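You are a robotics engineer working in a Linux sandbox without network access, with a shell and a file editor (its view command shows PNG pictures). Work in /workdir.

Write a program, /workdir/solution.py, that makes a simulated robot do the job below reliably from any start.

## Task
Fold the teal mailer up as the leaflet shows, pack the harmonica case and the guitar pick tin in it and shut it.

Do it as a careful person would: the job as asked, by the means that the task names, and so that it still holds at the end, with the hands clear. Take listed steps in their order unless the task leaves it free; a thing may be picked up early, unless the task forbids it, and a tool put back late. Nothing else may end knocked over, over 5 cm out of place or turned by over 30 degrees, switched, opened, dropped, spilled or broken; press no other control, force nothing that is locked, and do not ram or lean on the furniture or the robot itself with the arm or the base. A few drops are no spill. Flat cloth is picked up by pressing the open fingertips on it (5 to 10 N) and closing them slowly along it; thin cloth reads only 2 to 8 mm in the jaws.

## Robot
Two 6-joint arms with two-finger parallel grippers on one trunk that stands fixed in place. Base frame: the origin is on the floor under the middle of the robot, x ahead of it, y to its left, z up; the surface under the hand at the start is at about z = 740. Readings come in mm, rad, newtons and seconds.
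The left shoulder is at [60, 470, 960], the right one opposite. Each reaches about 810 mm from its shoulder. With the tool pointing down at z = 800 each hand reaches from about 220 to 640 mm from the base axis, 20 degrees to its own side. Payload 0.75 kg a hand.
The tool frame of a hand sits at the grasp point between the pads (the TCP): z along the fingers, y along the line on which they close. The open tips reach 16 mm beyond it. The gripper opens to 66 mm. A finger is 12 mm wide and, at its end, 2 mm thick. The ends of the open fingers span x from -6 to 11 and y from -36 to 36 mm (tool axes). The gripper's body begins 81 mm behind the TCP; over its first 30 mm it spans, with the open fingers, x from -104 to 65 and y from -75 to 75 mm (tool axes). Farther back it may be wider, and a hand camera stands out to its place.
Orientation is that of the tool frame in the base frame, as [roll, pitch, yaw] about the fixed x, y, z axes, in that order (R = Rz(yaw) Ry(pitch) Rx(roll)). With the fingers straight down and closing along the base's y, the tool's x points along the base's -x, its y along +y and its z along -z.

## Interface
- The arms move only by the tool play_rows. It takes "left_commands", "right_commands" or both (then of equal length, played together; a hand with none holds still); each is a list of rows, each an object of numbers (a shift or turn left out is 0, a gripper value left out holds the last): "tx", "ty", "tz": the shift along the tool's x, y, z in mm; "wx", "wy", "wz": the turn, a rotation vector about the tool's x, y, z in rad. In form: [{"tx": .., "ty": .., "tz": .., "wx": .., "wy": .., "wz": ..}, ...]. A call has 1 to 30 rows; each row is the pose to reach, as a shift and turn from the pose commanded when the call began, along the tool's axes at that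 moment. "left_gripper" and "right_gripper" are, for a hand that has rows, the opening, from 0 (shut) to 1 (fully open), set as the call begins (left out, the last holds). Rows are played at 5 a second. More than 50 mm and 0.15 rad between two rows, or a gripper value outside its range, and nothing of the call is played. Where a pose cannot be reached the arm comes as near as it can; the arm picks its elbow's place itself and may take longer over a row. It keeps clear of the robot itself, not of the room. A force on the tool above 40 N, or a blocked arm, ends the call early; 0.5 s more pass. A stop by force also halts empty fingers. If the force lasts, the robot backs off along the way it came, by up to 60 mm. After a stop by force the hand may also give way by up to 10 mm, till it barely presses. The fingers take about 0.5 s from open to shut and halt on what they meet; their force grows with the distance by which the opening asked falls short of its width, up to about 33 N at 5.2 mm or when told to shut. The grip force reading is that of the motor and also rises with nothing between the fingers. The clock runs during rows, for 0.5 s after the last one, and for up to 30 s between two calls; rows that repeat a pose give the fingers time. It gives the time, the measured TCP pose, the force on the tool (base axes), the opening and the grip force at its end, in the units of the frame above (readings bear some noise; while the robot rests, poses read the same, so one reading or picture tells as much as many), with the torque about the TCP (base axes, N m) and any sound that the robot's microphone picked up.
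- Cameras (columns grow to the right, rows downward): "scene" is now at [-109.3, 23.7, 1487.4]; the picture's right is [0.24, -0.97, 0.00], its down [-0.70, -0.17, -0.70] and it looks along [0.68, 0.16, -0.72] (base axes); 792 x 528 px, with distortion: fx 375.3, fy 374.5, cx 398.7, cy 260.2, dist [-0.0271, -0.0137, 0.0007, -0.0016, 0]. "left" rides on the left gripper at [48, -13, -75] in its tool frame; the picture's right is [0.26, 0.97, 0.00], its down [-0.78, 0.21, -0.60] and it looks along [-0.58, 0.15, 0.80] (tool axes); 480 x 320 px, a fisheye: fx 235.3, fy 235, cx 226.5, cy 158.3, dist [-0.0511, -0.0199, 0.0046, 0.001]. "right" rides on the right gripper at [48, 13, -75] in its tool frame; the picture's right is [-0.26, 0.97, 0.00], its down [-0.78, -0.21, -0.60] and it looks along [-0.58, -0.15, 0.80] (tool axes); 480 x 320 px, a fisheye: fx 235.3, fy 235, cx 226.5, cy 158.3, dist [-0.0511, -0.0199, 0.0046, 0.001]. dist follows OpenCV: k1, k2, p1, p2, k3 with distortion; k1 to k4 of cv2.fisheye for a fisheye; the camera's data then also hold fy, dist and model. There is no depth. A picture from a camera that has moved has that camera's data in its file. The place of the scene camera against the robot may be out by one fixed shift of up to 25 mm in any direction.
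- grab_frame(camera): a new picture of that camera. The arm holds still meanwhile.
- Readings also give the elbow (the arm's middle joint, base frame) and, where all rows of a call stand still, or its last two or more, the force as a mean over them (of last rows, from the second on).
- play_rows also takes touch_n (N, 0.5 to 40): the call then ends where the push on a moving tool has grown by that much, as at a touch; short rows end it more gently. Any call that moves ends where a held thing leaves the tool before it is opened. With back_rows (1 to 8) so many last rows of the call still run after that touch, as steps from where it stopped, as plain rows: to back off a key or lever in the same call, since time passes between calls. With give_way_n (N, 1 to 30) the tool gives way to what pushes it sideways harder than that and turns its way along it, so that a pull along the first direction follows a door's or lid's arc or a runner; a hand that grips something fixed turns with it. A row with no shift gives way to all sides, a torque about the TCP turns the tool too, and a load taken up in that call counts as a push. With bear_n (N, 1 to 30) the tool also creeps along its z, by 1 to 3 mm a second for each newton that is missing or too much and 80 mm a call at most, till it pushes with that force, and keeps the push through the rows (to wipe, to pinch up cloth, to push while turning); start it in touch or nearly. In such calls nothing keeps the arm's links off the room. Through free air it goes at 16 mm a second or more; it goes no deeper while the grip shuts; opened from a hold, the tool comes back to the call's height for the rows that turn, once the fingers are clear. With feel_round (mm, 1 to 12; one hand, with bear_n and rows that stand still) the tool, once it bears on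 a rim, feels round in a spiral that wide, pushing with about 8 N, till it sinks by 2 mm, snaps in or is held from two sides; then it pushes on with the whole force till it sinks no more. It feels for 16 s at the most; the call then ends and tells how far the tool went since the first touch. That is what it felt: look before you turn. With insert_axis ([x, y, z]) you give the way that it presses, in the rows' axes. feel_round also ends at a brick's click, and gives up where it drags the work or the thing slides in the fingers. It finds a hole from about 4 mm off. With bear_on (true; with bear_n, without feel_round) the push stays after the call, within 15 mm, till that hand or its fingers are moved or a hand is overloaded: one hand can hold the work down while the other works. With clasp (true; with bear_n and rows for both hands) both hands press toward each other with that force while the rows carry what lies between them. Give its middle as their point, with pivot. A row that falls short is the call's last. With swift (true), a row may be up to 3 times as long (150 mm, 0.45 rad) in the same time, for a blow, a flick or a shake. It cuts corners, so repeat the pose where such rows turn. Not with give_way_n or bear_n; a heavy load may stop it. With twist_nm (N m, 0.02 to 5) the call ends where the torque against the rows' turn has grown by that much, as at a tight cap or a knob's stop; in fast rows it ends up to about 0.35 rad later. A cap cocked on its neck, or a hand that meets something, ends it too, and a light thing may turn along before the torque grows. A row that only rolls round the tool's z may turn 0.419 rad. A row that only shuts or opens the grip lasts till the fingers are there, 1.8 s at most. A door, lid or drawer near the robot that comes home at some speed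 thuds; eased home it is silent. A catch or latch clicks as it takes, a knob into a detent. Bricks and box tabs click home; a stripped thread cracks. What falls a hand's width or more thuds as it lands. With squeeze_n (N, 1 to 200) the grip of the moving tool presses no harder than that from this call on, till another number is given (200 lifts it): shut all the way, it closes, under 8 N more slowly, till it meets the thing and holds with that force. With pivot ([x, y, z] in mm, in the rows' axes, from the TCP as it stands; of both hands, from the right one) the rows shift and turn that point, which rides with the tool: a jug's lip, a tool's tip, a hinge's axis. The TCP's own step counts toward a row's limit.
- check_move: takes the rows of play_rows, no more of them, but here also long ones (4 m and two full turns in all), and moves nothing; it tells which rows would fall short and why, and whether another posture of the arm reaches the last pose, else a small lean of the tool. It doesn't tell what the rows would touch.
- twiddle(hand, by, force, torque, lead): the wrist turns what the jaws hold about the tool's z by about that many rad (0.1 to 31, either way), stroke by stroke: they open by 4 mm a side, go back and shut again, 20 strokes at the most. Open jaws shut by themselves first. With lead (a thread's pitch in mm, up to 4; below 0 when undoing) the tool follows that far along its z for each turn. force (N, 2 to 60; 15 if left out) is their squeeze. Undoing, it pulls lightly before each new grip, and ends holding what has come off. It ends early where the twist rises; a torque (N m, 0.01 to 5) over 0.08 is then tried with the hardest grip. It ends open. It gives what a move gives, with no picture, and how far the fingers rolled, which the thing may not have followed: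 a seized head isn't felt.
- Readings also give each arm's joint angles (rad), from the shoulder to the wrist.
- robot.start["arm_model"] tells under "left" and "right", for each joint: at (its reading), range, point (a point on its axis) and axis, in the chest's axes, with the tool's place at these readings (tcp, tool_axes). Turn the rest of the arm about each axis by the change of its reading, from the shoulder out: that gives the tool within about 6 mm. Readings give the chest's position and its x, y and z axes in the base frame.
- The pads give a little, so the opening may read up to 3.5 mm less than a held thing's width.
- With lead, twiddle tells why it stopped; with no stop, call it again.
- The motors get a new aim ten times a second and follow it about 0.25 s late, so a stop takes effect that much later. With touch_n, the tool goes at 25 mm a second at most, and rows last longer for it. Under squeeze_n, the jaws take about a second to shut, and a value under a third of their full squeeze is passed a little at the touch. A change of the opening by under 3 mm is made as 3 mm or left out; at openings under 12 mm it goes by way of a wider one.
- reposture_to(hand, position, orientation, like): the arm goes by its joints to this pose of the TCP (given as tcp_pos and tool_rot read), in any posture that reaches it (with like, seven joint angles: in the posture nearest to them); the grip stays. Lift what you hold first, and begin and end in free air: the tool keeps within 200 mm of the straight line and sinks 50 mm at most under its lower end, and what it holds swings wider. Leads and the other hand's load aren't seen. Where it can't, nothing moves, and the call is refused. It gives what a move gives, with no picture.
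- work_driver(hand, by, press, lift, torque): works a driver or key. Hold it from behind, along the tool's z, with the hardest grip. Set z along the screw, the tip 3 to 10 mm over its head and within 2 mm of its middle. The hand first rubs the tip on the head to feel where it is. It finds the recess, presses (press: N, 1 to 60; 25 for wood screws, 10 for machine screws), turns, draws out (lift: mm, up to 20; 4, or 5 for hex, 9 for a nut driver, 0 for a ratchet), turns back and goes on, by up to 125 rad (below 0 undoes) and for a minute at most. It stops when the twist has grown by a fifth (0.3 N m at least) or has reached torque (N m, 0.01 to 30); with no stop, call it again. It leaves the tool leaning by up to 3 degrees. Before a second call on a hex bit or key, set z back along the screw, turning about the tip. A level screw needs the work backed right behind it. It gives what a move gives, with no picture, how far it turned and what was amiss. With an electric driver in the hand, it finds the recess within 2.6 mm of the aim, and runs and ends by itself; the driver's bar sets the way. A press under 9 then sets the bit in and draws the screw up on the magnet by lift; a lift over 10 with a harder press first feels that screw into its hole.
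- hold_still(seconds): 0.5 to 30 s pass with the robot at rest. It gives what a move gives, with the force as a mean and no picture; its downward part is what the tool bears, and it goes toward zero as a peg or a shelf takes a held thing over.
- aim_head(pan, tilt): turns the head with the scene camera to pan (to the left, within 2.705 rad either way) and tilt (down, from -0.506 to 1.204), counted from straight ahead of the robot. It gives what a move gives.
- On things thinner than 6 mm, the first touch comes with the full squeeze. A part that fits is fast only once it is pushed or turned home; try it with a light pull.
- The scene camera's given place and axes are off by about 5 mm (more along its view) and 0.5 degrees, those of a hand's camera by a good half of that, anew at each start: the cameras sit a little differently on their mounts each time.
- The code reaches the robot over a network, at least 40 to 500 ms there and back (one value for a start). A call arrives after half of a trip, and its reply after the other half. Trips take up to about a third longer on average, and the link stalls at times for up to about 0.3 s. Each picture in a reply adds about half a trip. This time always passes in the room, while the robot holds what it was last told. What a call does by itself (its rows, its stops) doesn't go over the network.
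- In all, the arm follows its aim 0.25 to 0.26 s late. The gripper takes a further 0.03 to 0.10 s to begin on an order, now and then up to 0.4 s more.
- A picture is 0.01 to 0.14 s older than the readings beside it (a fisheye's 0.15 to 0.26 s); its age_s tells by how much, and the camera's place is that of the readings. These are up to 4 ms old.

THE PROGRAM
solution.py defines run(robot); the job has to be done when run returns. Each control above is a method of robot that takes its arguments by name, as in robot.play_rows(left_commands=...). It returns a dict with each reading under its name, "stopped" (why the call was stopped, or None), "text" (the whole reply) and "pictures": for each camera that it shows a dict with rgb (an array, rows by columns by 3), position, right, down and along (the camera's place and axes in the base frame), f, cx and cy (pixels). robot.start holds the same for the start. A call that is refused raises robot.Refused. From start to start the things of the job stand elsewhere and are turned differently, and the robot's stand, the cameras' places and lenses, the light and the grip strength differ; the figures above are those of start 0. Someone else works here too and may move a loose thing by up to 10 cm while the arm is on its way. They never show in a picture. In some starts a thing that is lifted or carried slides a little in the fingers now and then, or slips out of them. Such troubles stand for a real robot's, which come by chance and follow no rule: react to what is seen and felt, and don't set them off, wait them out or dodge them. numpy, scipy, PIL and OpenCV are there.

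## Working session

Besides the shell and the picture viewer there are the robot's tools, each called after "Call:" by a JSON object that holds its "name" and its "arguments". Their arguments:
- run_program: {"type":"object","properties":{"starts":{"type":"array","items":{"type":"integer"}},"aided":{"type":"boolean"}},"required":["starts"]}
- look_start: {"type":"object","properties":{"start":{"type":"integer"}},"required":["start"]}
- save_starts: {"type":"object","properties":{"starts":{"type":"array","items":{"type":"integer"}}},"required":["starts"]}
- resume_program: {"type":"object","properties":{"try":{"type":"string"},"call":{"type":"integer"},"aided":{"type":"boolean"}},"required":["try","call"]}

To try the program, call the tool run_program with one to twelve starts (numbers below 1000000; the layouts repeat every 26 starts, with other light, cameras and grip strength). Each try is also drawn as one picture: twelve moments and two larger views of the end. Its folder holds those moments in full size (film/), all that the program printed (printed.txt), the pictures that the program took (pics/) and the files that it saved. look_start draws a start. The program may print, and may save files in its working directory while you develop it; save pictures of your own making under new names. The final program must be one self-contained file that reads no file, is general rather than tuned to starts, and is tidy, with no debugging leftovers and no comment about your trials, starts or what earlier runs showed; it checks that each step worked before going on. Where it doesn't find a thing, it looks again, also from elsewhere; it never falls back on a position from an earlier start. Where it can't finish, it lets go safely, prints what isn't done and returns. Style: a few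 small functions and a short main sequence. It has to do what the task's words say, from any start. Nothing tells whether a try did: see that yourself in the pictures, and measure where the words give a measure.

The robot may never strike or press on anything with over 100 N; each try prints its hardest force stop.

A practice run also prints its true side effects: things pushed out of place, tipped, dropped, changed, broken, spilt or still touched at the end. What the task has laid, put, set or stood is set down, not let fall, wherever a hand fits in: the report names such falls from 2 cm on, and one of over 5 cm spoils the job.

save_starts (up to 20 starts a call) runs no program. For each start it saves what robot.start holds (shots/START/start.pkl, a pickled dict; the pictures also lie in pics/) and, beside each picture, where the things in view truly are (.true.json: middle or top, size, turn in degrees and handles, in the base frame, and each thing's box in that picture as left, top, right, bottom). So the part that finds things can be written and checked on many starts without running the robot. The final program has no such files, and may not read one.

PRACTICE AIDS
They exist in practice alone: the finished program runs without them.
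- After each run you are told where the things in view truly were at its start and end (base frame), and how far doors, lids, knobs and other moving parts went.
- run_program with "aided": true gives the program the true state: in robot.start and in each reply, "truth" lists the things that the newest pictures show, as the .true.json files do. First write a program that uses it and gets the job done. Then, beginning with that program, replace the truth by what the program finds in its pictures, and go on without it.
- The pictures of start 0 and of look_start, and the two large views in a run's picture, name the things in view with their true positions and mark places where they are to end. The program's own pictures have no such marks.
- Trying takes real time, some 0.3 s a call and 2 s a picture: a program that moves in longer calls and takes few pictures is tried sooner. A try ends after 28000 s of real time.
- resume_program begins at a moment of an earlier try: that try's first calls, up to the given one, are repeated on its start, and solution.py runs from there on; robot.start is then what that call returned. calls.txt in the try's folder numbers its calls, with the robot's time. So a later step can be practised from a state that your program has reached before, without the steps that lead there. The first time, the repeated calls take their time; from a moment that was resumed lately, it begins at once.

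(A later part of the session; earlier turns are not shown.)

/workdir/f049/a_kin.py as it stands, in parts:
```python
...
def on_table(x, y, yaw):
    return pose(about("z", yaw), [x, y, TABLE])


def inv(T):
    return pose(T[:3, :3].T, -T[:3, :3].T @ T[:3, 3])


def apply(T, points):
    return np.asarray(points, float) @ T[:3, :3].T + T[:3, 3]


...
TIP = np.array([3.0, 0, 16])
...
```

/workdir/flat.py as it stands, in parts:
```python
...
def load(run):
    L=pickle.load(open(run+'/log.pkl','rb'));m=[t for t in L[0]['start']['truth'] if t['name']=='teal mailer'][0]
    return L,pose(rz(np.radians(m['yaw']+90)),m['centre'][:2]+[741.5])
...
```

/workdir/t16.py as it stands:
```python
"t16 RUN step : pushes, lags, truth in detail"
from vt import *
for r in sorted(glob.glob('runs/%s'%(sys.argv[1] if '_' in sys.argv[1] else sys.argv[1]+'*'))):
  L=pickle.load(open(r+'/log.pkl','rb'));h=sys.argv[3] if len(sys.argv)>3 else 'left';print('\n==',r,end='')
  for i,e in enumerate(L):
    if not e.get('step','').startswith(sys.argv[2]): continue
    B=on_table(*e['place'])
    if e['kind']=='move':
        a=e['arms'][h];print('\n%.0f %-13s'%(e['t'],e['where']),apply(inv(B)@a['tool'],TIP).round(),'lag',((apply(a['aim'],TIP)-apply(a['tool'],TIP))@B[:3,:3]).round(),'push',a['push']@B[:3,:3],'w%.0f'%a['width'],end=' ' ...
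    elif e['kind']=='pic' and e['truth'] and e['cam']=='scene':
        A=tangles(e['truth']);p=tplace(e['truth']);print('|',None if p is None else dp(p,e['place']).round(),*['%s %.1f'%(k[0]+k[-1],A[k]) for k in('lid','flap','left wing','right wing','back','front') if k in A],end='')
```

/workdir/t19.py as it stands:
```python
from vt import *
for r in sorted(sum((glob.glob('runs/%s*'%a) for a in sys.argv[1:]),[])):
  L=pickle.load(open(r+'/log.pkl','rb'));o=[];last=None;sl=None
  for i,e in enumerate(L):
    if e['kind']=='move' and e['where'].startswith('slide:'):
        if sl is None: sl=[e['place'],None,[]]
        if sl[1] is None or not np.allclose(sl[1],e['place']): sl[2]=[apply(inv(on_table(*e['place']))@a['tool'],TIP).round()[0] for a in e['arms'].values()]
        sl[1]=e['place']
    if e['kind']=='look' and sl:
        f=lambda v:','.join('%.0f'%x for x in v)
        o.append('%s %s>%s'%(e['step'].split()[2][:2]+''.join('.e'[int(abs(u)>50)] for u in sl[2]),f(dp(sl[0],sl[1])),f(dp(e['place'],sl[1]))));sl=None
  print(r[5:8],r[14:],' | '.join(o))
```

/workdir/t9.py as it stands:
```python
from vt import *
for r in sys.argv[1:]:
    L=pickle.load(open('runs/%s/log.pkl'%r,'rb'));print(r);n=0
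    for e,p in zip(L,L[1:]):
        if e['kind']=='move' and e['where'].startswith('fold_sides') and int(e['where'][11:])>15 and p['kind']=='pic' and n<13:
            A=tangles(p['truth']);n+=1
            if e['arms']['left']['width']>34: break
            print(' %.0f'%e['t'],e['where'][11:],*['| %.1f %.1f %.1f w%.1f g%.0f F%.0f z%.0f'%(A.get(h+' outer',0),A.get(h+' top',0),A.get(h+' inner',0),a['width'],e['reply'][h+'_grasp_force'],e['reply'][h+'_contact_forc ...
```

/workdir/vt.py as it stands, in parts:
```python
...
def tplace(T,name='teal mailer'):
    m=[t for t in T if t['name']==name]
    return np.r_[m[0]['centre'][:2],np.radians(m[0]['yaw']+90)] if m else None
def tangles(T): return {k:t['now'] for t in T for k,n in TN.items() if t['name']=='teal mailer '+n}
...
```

```bash
cd /workdir
./rep 050 | grep -E '==|!!|shut' | cut -c1-170 | awk '/==/{n=0}/shut lid/{n++; if(n>6)next}/stands at 8/{next}1'; python3 t16.py 050_start12 'shut' | grep -E 'ajar|tuck_flap' | sed 's/ bk.*//;s/  */ /g'
```

```text
== 050_start10 t=1014
  !! 806 MISHAP pack the harmonica case: Mishap('stopped in row 9 (left hand): the held thing left the tool; the commanded pose is now the measured one')
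 882 shut lid               397 3 -1 e-1,3,0 | lw 62 rw 62 LI 0 FL 61  
 924 shut lid               382 -1 -2 e-1,4,0 | lw 88 rw 88 LI 46  
 932 shut lid               382 -1 -2 e-1,3,0 | LI 43  
 961 shut lid               378 -6 -3 e-1,3,-0 | LI 92 FL 88 | SEEN LI 83(92) 
 977 shut lid               379 -7 -3 e-0,2,-0 |  | SEEN LI 83(92) 
 977 shut lid               379 -7 -3 e-0,2,-0 |  | SEEN rw 72(89) LI 83(92) 
== 050_start11 t=1062
 915 shut lid               396 -1 1 e2,-4,-0 | lw 66 LI 0 FL 59 rw 62  
 962 shut lid               385 -2 0 e3,-4,-1 | lw 88 LI 56 rw 88  
 970 shut lid               385 -2 0 e3,-4,-1 | LI 50  
1003 shut lid               385 -7 0 e3,-4,-1 | LI 92 FL 88 | SEEN LI 83(92) 
1021 shut lid               386 -9 0 e4,-6,-1 |  | SEEN LI 83(92) 
1021 shut lid               386 -9 0 e4,-6,-1 |  | SEEN LI 83(92) 
== 050_start12 t=994
 854 shut lid               398 4 -1 e-2,1,-0 | lw 66 LI 2 rw 60  
 899 shut lid               386 2 -3 e-2,1,1 | lw 88 LI 55 rw 88  
 908 shut lid               386 2 -3 e-2,1,1 | LI 49 | SEEN lw 82(88) 
 938 shut lid               385 -1 -4 e-2,2,0 | LI 92 FL 88 | SEEN lw 82(89) LI 83(92) 
 956 shut lid               386 -3 -4 e-1,0,0 |  | SEEN LI 84(92) 
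 956 shut lid               386 -3 -4 e-1,0,0 |  | SEEN rw 73(89) LI 84(92) 
== 050_start14 t=1166
 986 shut lid               401 -3 0 e4,1,0 | lw 64 LI 0 rw 64  
1043 shut lid               388 -5 1 e4,1,1 | lw 88 LI 55 rw 88  
1055 shut lid               388 -4 1 e4,2,1 | LI 50  
1094 shut lid               385 -8 0 e4,1,0 | LI 92 FL 88 | SEEN lw 83(89) LI 84(92) 
1116 shut lid               386 -10 0 e5,1,0 |  | SEEN LI 84(92) 
1116 shut lid               386 -10 0 e5,1,0 |  | SEEN rw 69(89) LI 84(92) 
== 050_start15 t=1030
 887 shut lid               396 2 1 e2,-2,-0 | LI -0 FL 59 rw 62  
 933 shut lid               386 1 0 e2,-2,-1 | lw 88 LI 44 rw 88  
 941 shut lid               385 1 -0 e1,-2,-1 | LI 38  
 973 shut lid               378 -4 -2 e2,-1,-1 | LI 92 FL 88 | SEEN LI 83(92) 
 990 shut lid               379 -6 -2 e3,-3,-1 |  | SEEN LI 84(92) 
 990 shut lid               379 -6 -2 e3,-3,-1 |  | SEEN LI 84(92) 
== 050_start18 t=1005
 862 shut lid               398 2 1 e2,-2,0 | lw 63 LI 1 rw 61  
 908 shut lid               385 7 2 e2,-2,-0 | lw 88 LI 55 rw 88  
 917 shut lid               385 6 2 e2,-3,-0 |  | SEEN LI 48(55) FL 68(58) 
 948 shut lid               384 1 1 e3,-2,-0 | LI 92 FL 88 | SEEN LI 83(92) 
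 965 shut lid               384 -0 1 e3,-3,-0 |  | SEEN LI 84(92) 
 965 shut lid               384 -0 1 e3,-3,-0 |  | SEEN LI 84(92) 
== 050_start19 t=978
 840 shut lid               399 6 -2 e-2,1,1 | rw 61 LI 2  
 884 shut lid               385 8 -3 e-3,1,0 | rw 88 lw 88 LI 44  
 893 shut lid               386 8 -3 e-2,0,0 | LI 36  
 924 shut lid               382 4 -4 e-2,1,0 | LI 92 FL 88 | SEEN LI 83(92) 
 940 shut lid               383 3 -4 e-1,-0,0 |  | SEEN LI 83(92) 
 940 shut lid               383 3 -4 e-1,-0,0 |  | SEEN LI 83(92) 
== 050_start23 t=1075
 932 shut lid               394 -0 1 e4,2,-0 | ri 86 lw 62 rt 95 LI 2 rw 60  
 978 shut lid               380 4 1 e3,2,0 | lw 88 LI 58 rw 88  
 987 shut lid               380 4 1 e3,2,0 |  | SEEN lw 80(88) 
1018 shut lid               378 -0 0 e4,2,0 | LI 92 FL 88 | SEEN lw 76(89) LI 83(92) 
1036 shut lid               379 -2 0 e5,0,0 |  | SEEN LI 83(92) 
1036 shut lid               379 -2 0 e5,0,0 |  | SEEN rw 68(89) LI 83(92) 
878 set_lid_ajar:10 [-24. 70. 95.] lag [2. 0. 0.] push [-0.7 0. -1.2] w36 | [-8. -5. -2.] ld 56.6 fp 59.3 lg 88.4 rg 88.4
880 set_lid_ajar:10 [-26. 72. 92.] lag [ 2. 3. -1.] push [-0.7 0. -1.2] w50 | [-9. -4. -2.] ld 55.1 fp 59.3 lg 88.3 rg 88.3
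881 set_lid_ajar:10 [-29. 78. 86.] lag [ 1. 2. -1.] push [-0.7 0. -1.2] w66 | [-9. -3. -3.] ld 55.1 fp 59.2 lg 88.3 rg 88.3
883 set_lid_ajar:11 [-29. 80. 55.] lag [ 0. -0. -1.] push [-0.2 0. -1.4] w66 | [-9. -3. -3.] ld 79.4 fp 59.2 lg 88.9 rg 88.9
890 set_lid_ajar:12 [-29. 81. 55.] lag [-0. -0. -0.] push [-0.2 0. -1.4] w66 | [-9. -3. -3.] ld 79.5 fp 59.2 lg 88.8 rg 88.9
894 set_lid_ajar:13 [-19. 80. 109.] lag [ 1. 0. -1.] push [0. 0. 0.] w66 | [-9. -3. -3.] ld 55.4 fp 59.2 lg 88.4 rg 88.3
895 set_lid_ajar:14 [ 18. 133. 140.] lag [-1. -0. 1.] push [0. 0. 0.] w66 | [-9. -3. -3.] ld 55.4 fp 59.2 lg 88.4 rg 88.3
897 set_lid_ajar:15 [-70. 220. 141.] lag [-2. -0. -1.] push [0. 0. 0.] w66 | [-9. -3. -3.] ld 55.4 fp 59.2 lg 88.4 rg 88.3
899 set_lid_ajar:15 [-70. 220. 141.] lag [-2. -0. -1.] push [0. 0. 0.] w66 | [-9. -3. -3.] ld 55.4 fp 59.2 lg 88.4 rg 88.3
911 tuck_flap:20 [-44. -36. 186.] lag [ 1. -1. 0.] push [0. 0. 0.] w66 | [ 2. -1. -1.] ld 49.4 fp 59.2 lg 88.2 rg 88.9 ft 89.6
912 tuck_flap:21 [-38. -46. 145.] lag [ 0. 1. -1.] push [0. 0. 0.] w66 | [ 2. -1. -1.] ld 49.4 fp 59.2 lg 88.2 rg 88.9 ft 89.6
916 tuck_flap:22 [ -3. -45. 105.] lag [-2. -0. -2.] push [ 4. 0. -0.3] w66 | [ 2. -1. -1.] ld 53.1 fp 125.4 lg 88.2 rg 88.9 ft 89.6
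918 tuck_flap:23 [ -8. -39. 97.] lag [-9. -6. -0.] push [ 3.2 -0. -2.7] w44 | [ 2. -1. -1.] ld 51.1 fp 130.1 lg 88.2 rg 89.0 ft 89.6
920 tuck_flap:24 [-15. -40. 74.] lag [-7. -5. 1.] push [ 2.5 0. -3.5] w44 | [ 2. -1. -1.] ld 72.2 fp 129.6 lg 88.7 rg 89.1 ft 89.6
922 tuck_flap:25 [-23. -39. 84.] lag [-11. -6. 1.] push [ 0. 0. -4.] w45 | [ 2. -1. -1.] ld 67.7 fp 122.3 lg 88.6 rg 89.1 ft 89.6
923 tuck_flap:26 [-39. -38. 71.] lag [-8. -7. 5.] push [ 0. 0. -4.] w66 | [ 2. -1. -1.] ld 81.7 fp 97.1 lg 88.9 rg 89.1 ft 89.5
924 tuck_flap:27 [-40. -38. 70.] lag [-7. -7. 5.] push [ 0. 0. -4.] w66 | [ 2. -1. -1.] ld 82.1 fp 96.8 lg 88.9 rg 88.9 ft 89.5
926 tuck_flap:27 [-42. -39. 69.] lag [-5. -6. 6.] push [ 0. 0. -4.] w66 | [ 1. -2. -1.] ld 82.8 fp 96.2 lg 88.9 rg 88.9 ft 89.5
927 tuck_flap:27 [-42. -39. 69.] lag [-5. -6. 6.] push [ 0. 0. -4.] w66 | [ 1. -2. -1.] ld 82.8 fp 96.2 lg 88.9 rg 88.9 ft 89.5
929 tuck_flap:27 [-42. -39. 69.] lag [-5. -6. 6.] push [ 0. 0. -4.] w66 | [ 1. -2. -1.] ld 82.8 fp 96.2 lg 88.9 rg 88.9 ft 89.5
931 tuck_flap:28 [-43. -41. 60.] lag [-5. -4. -2.] push [ 0. 0. -8.] w66 | [ 0. -4. -1.] ld 91.5 fp 88.1 lg 89.1 rg 89.1 ft 89.4
933 tuck_flap:29 [-43. -41. 60.] lag [-6. -4. -2.] push [ 0. 0. -14.] w66 | [ 1. -5. -1.] ld 91.5 fp 88.1 lg 89.1 rg 89.1 ft 89.3
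934 tuck_flap:31 [-43. -42. 61.] lag [-6. -3. -3.] push [0. 0. 0.] w66 | [ 1. -5. -1.] ld 91.5 fp 88.1 lg 89.1 rg 89.1 ft 89.4
936 tuck_flap:32 [-60. -20. 124.] lag [ 1. 1. -2.] push [0. 0. 0.] w66 | [ 1. -5. -1.] ld 91.5 fp 88.1 lg 89.1 rg 89.1 ft 89.4
938 tuck_flap:33 [-68. 219. 141.] lag [-1. 0. -1.] push [0. 0. 0.] w66 | [ 1. -5. -1.] ld 91.5 fp 88.1 lg 89.1 rg 89.1
```

View /workdir/runs/050_start12/film.png

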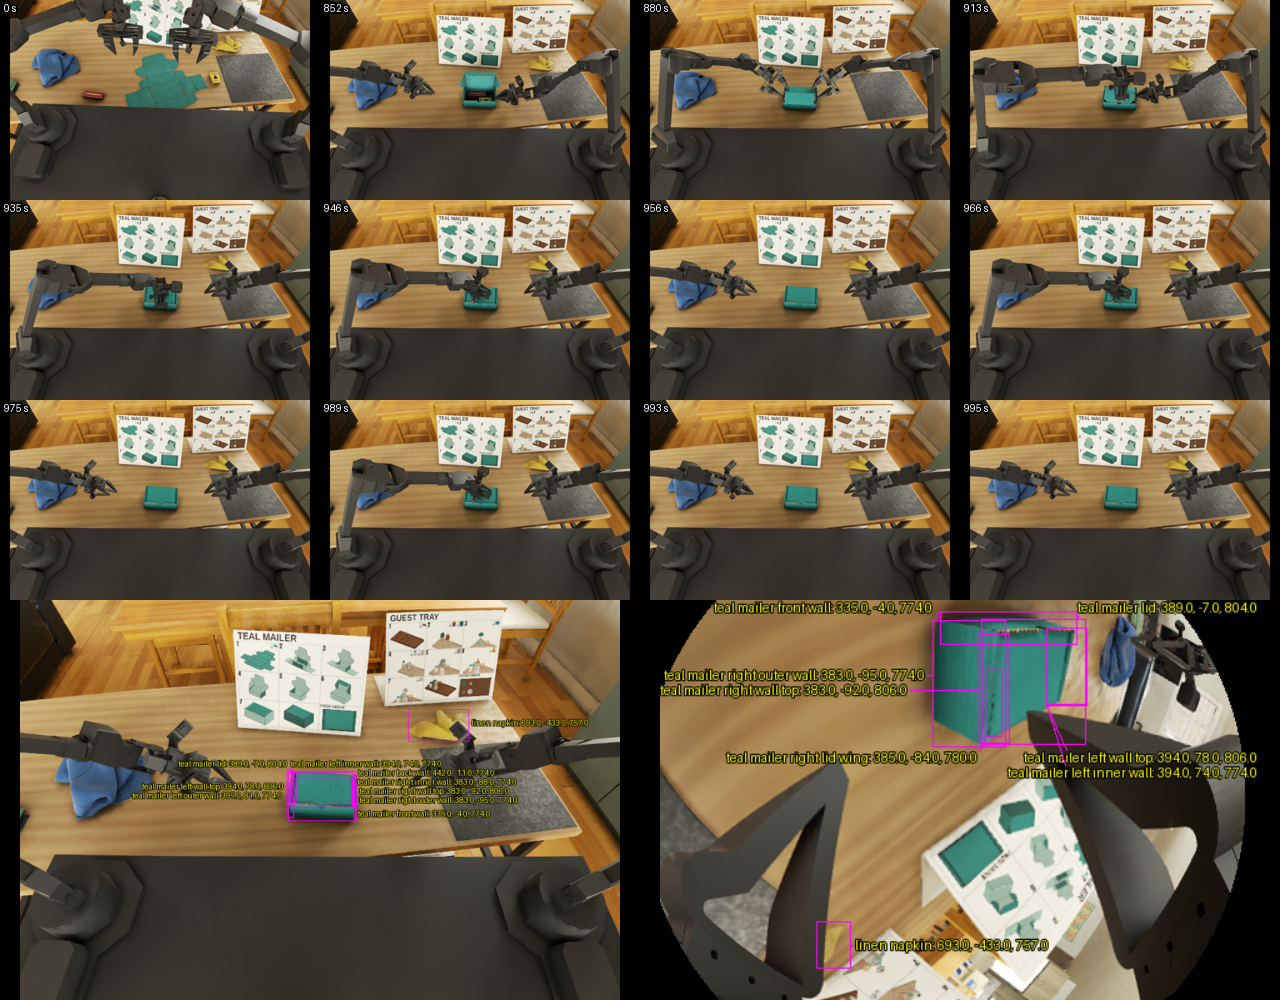

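```bash
cd /workdir && cat > t20.py <<'E'
"closing summary"
from vt import *
for r in sorted(glob.glob('runs/%s*'%sys.argv[1])):
  L=pickle.load(open(r+'/log.pkl','rb'));o={};hv=[]
  for i,e in enumerate(L):
    if e['kind']=='pic' and e['truth'] and e['cam']=='scene' and e['step'].startswith('shut') and L[i-1]['kind']=='move':
        A=tangles(e['truth']);o[L[i-1]['where']]='%.0f/%.0f'%(A.get('lid',0),A.get('flap',0));p=tplace(e['truth']);a=e['arms']['right']
        if a['push'][2]<-10 and p is not None: hv=[apply(inv(on_table(*p))@a['tool'],TIP).round(),A.get('right wing')]
  print(r[14:],*[o.get(k) for k in['set_lid_ajar:12','set_lid_ajar:15']+['tuck_flap:%d'%k for k in(20,22,23,24,25,26)]],*hv)
E
python3 t20.py 050; for s in 10 11 12 14 15 18 19 23; do python3 t11.py 050_start$s | tail -2; done; cat t11.py
```

```text
10 73/60 46/60 41/60 45/131 42/133 67/134 64/127 79/99 [ -5. -76.  70.] 89.1
11 80/59 56/59 50/59 53/129 50/131 74/130 66/127 82/97 [ -3. -83.  69.] 89.1
12 80/59 55/59 49/59 53/125 51/130 72/130 68/122 82/97 [ -6. -78.  70.] 89.1
14 80/59 55/59 50/59 55/132 50/132 76/130 66/129 84/95 [  2. -79.  69.] 89.1
15 71/59 44/59 37/59 44/132 41/135 64/135 61/129 75/102 [ -3. -81.  69.] 89.1
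18 81/58 55/58 55/58 57/125 53/131 74/131 68/122 82/97 [ -2. -81.  70.] 89.1
19 69/60 44/60 34/60 43/131 37/134 69/133 64/127 79/99 [ -6. -79.  70.] 89.1
23 81/57 58/57 57/57 53/121 51/131 72/129 70/118 81/98 [ -0. -76.  70.] 89.0
   harmonica case  5:(410,313,751,y60,t0) 52:(424,425,751,y60,t0) 812:(425,363,751,y49,t0) 832:(402,234,785,y-2,t22) 844:(428,16,754,y-2,t0) 898:(422,17,754,y-1,t0) 903:(412,14,754,y-2,t0)
   guitar pick tin  5:(310,-355,749,y-140,t0) 73:(420,-433,751,y-140,t0) 756:(370,-250,779,y-1,t6) 767:(399,-33,752,y-2,t0) 784:(379,-33,752,y-2,t0) 898:(376,-32,752,y-2,t0) 900:(372,-33,753,y-3,t1) 903:(365,-35,752,y-2,t0) 949:(360,-38,752,y-3,t0)
   harmonica case  5:(408,436,751,y106,t0) 860:(395,233,785,y0,t22) 873:(422,19,754,y0,t0) 933:(416,20,754,y1,t0) 938:(408,20,754,y2,t0) 995:(408,16,754,y1,t0)
   guitar pick tin  5:(374,-218,749,y-98,t0) 60:(424,-422,751,y-97,t0) 806:(368,-251,778,y1,t4) 818:(402,-31,752,y0,t0) 836:(377,-31,752,y0,t0) 933:(372,-30,752,y1,t0) 934:(368,-30,752,y1,t0) 938:(363,-30,752,y1,t0) 995:(362,-33,752,y0,t0)
   harmonica case  5:(279,373,751,y-6,t0) 52:(425,422,751,y-7,t0) 801:(407,237,785,y-2,t22) 813:(429,19,754,y-2,t0) 871:(420,19,754,y-2,t0) 876:(416,16,754,y-3,t0)
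   guitar pick tin  5:(421,-290,749,y99,t0) 73:(417,-431,751,y99,t0) 750:(366,-249,780,y179,t4) 762:(402,-31,752,y178,t0) 779:(379,-30,752,y177,t0) 871:(373,-30,752,y178,t0) 876:(368,-31,752,y177,t0) 931:(365,-33,752,y177,t0)
   harmonica case  6:(397,344,751,y177,t0) 65:(417,422,751,y176,t0) 921:(398,226,786,y180,t22) 935:(425,11,754,y-180,t0) 1009:(418,10,754,y-178,t0) 1011:(418,13,755,y-176,t1) 1016:(411,12,754,y-177,t0) 1018:(414,9,754,y-179,t0) 1021:(411,10,754,y-179,t0) 1084:(409,7,754,y-179,t0)
   guitar pick tin  6:(372,-333,749,y8,t0) 85:(415,-425,751,y8,t0) 859:(369,-256,781,y0,t4) 873:(400,-39,752,y-1,t0) 894:(376,-38,752,y-1,t0) 1009:(373,-40,752,y0,t0) 1016:(365,-39,752,y1,t0) 1084:(362,-43,752,y-1,t0)
   harmonica case  5:(389,384,751,y-47,t0) 53:(417,430,751,y-48,t0) 837:(388,234,783,y-179,t22) 848:(423,17,754,y-177,t0) 905:(418,16,754,y-176,t0) 907:(415,16,754,y-177,t0) 914:(412,16,754,y-177,t0) 959:(406,11,754,y-179,t0)
   guitar pick tin  5:(487,-266,749,y-118,t0) 75:(422,-425,751,y-117,t0) 781:(374,-252,778,y2,t4) 794:(400,-32,752,y1,t0) 811:(376,-33,752,y1,t0) 905:(373,-34,752,y1,t0) 907:(369,-34,752,y1,t0) 910:(366,-34,752,y0,t0) 959:(359,-37,752,y-1,t0)
   harmonica case  5:(332,385,751,y-158,t0) 52:(419,427,751,y-158,t0) 810:(395,236,785,y180,t22) 822:(425,19,754,y180,t0) 844:(424,20,754,y-179,t0) 879:(419,20,754,y-179,t0) 881:(414,23,754,y-177,t0) 885:(411,25,754,y-178,t0) 935:(408,22,754,y-180,t0) 943:(409,19,754,y-180,t0)
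   guitar pick tin  5:(333,-287,749,y-79,t0) 70:(422,-424,751,y-79,t0) 756:(369,-250,780,y-1,t4) 768:(400,-32,752,y-1,t0) 787:(376,-31,752,y-1,t0) 879:(372,-30,752,y1,t0) 881:(368,-29,752,y3,t0) 885:(365,-26,752,y2,t0) 935:(360,-28,752,y0,t0) 942:(361,-31,752,y1,t0)
   harmonica case  5:(429,337,751,y-94,t0) 53:(424,428,751,y-94,t0) 790:(407,238,785,y177,t22) 802:(428,19,754,y177,t0) 857:(424,19,754,y177,t0) 859:(420,20,754,y177,t0) 863:(416,20,754,y177,t0) 891:(414,23,754,y177,t0) 911:(411,21,754,y177,t0) 920:(411,18,754,y176,t0)
   guitar pick tin  5:(336,-341,749,y-38,t0) 70:(422,-427,751,y-38,t2) 728:(363,-246,779,y-3,t5) 740:(402,-29,752,y-3,t0) 757:(382,-27,752,y-3,t0) 767:(375,-27,752,y-3,t0) 859:(368,-27,752,y-4,t0) 863:(364,-26,752,y-4,t0) 902:(363,-23,752,y-4,t0) 911:(359,-25,752,y-5,t0)
   harmonica case  6:(229,370,751,y137,t0) 56:(416,426,751,y136,t0) 881:(390,231,784,y0,t23) 892:(418,11,754,y-1,t0) 949:(407,12,754,y0,t0) 955:(403,14,754,y1,t0)
   guitar pick tin  6:(391,-229,749,y-105,t0) 74:(421,-428,751,y-105,t0) 826:(369,-254,779,y0,t5) 838:(398,-35,752,y0,t0) 856:(374,-35,752,y-1,t0) 949:(362,-34,752,y1,t0) 956:(359,-31,752,y2,t0) 1005:(356,-32,752,y1,t0) 1011:(356,-35,752,y1,t0)
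"item truth over time: python3 t11.py RUN_startK"
from vt import *
for r in sys.argv[1:]:
    L=pickle.load(open('runs/%s/log.pkl'%r,'rb'));print(r)
    for n in ITEMS:
        last=None;s=''
        for e in L:
            if e['kind']=='pic' and e['truth']:
                for t in e['truth']:
                    if t['name']==n:
                        p=np.r_[t['centre'],t['yaw'],t.get('tilt',0)]
                        if last is None or np.abs(p-last).max()>2: s+=' %d:(%d,%d,%d,y%d,t%d)'%(e['t'],*p);last=p
        print('  ',n,s)
```

```bash
cd /workdir && python3 t19.py 050; python3 t9.py 050 | cut -c1-200 | head -30; ./rep 050_start23 | cut -c1-150 | head -40
```

```text
050 10 bae. -55,-71,27>-9,-10,6 | ba.. -9,-10,6>-1,-1,1 | ba.. -75,2,2>-1,-0,0 | si.. 23,4,-3>-1,1,-1
050 11 ba.e 10,72,36>12,-1,6 | ba.. 12,-1,6>10,-0,5 | ba.. 10,-0,5>8,-0,4 | ba.. 1,3,5>1,-1,1 | si.. 33,2,-1>-4,0,-1
050 12 bae. -47,-18,21>-5,-3,4 | ba.. -46,-1,4>-1,-1,1 | si.. 31,4,-5>-3,2,-1
050 14 ba.. -27,28,19>4,-3,2 | ba.. -18,1,3>-0,-1,1 | si.. 39,9,-1>-3,-1,0
050 15 ba.e 22,103,37>14,3,6 | ba.e 14,3,6>3,-1,1 | le.. 18,4,-3>4,0,-1 | si.. 27,-6,-1>-4,1,0
050 18 bae. -27,72,11>2,5,0 | ba.. -72,8,2>-2,1,0 | si.. 20,3,-3>-4,2,-1
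050 19 ba.. -83,-45,7>-8,-6,3 | si.. 14,-7,-3>-3,2,-2
050 23 ba.e -42,125,-22>-10,3,-5 | ba.. -10,3,-5>-1,2,-2 | ba.. -40,2,0>-1,-2,0 | ri.. 4,-1,-7>4,-1,-0 | si.. 24,3,0>-4,-0,0
== 050_start23 t=1075
 169 fold back wall         368 2 0 e2,2,0 | lbe 5 BA 38  
 206 fold back wall         409 0 0 e2,2,0 | BA 36  
 236 fold back wall         409 0 0 e1,2,0 | lbe -44 BA 89 LI -51 rbe -44  
 283 fold front wall        414 -1 -4 e2,2,0 | FR 49  
 323 fold front wall        419 -0 -4 e4,1,1 | lfe -24 FR 88 rfe -24 | SEEN lfe -33(-24) 
 372 fold left back ear     416 2 -2 e4,1,0 | lbe 98 LI -45  
 405 fold left front ear    419 0 -4 e4,0,0 | lfe 97 FR 80  
 450 fold right back ear    416 -1 -7 e3,4,-0 | rbe 98 | SEEN lfe 103(97) 
 524 fold right front ear   417 -0 -1 e4,4,-1 | rfe 97 | SEEN lfe 105(97) 
 570 raise right side       417 3 -0 e3,4,-0 | ro 48 | SEEN lfe 107(97) 
 585 raise left side        417 1 1 e4,1,1 | rt 17  
 629 raise left side        417 1 1 e4,1,1 | lo 50 li 4  
 636 fold side walls        417 3 0 e3,2,0 | lt 9 | SEEN ri 12(-1) rbe 89(98) 
 682 fold side walls        422 3 0 e3,3,0 | lfe 90 lo 90 lt 80 li 100 FR 89 lbe 90 ri 100 rfe 90 ro 90 rt 80 rbe 90  
 704 seat side walls        394 -0 0 e4,2,0 | lt 93 li 86 ri 89 rt 91  
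 739 fold tuck flap         394 1 0 e4,2,0 | FL 55  
 760 fold left wing         394 0 0 e4,1,0 | lw 66 LI -39  
 800 fold right wing        396 -0 -0 e4,2,-0 | rw 63  
 932 shut lid               394 -0 1 e4,2,-0 | ri 86 lw 62 rt 95 LI 2 rw 60  
 978 shut lid               380 4 1 e3,2,0 | lw 88 LI 58 rw 88  
 987 shut lid               380 4 1 e3,2,0 |  | SEEN lw 80(88) 
1018 shut lid               378 -0 0 e4,2,0 | LI 92 FL 88 | SEEN lw 76(89) LI 83(92) 
1036 shut lid               379 -2 0 e5,0,0 |  | SEEN LI 83(92) 
  !! 1036 MISHAP shut the lid: Mishap('the lid stands at 83 degrees')
1036 shut lid               379 -2 0 e5,0,0 |  | SEEN rw 68(89) LI 83(92) 
1055 shut lid               380 -4 0 e6,-2,0 |  | SEEN LI 83(92) rw 69(89) 
  !! 1055 MISHAP shut the lid: Mishap('the lid stands at 83 degrees')
1055 shut lid               380 -4 0 e6,-2,0 |  | SEEN rw 69(89) LI 83(92) 
1075 shut lid               380 -5 0 e6,-3,0 |  | SEEN rw 69(89) LI 83(92) 
  !! 1075 MISHAP shut the lid: Mishap('the lid stands at 83 degrees')Traceback (most recent call last):
  File "/workdir/t9.py", line 3, in <module>
    L=pickle.load(open('runs/%s/log.pkl'%r,'rb'));print(r);n=0
                  ~~~~^^^^^^^^^^^^^^^^^^^^^^^^^^
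FileNotFoundError: [Errno 2] No such file or directory: 'runs/050/log.pkl'
```

```bash
cd /workdir && wc -l f/*.py && cat build
```

```text
  131 f/a_kin.py
  108 f/b_model.py
  215 f/c_vision.py
  309 f/d_arms.py
  687 f/e_steps.py
   41 f/g_main.py
   70 f/z_dev.py
 1561 total
#!/bin/bash
# ./build [python settings]  -> dev build ; ./build final -> final build
cd /workdir
if [ "$1" == final ]; then cat f/[a-g]_*.py > solution.py; else (cat f/*.py; echo -e "$1") > solution.py; fi
python3 -m py_compile solution.py
```

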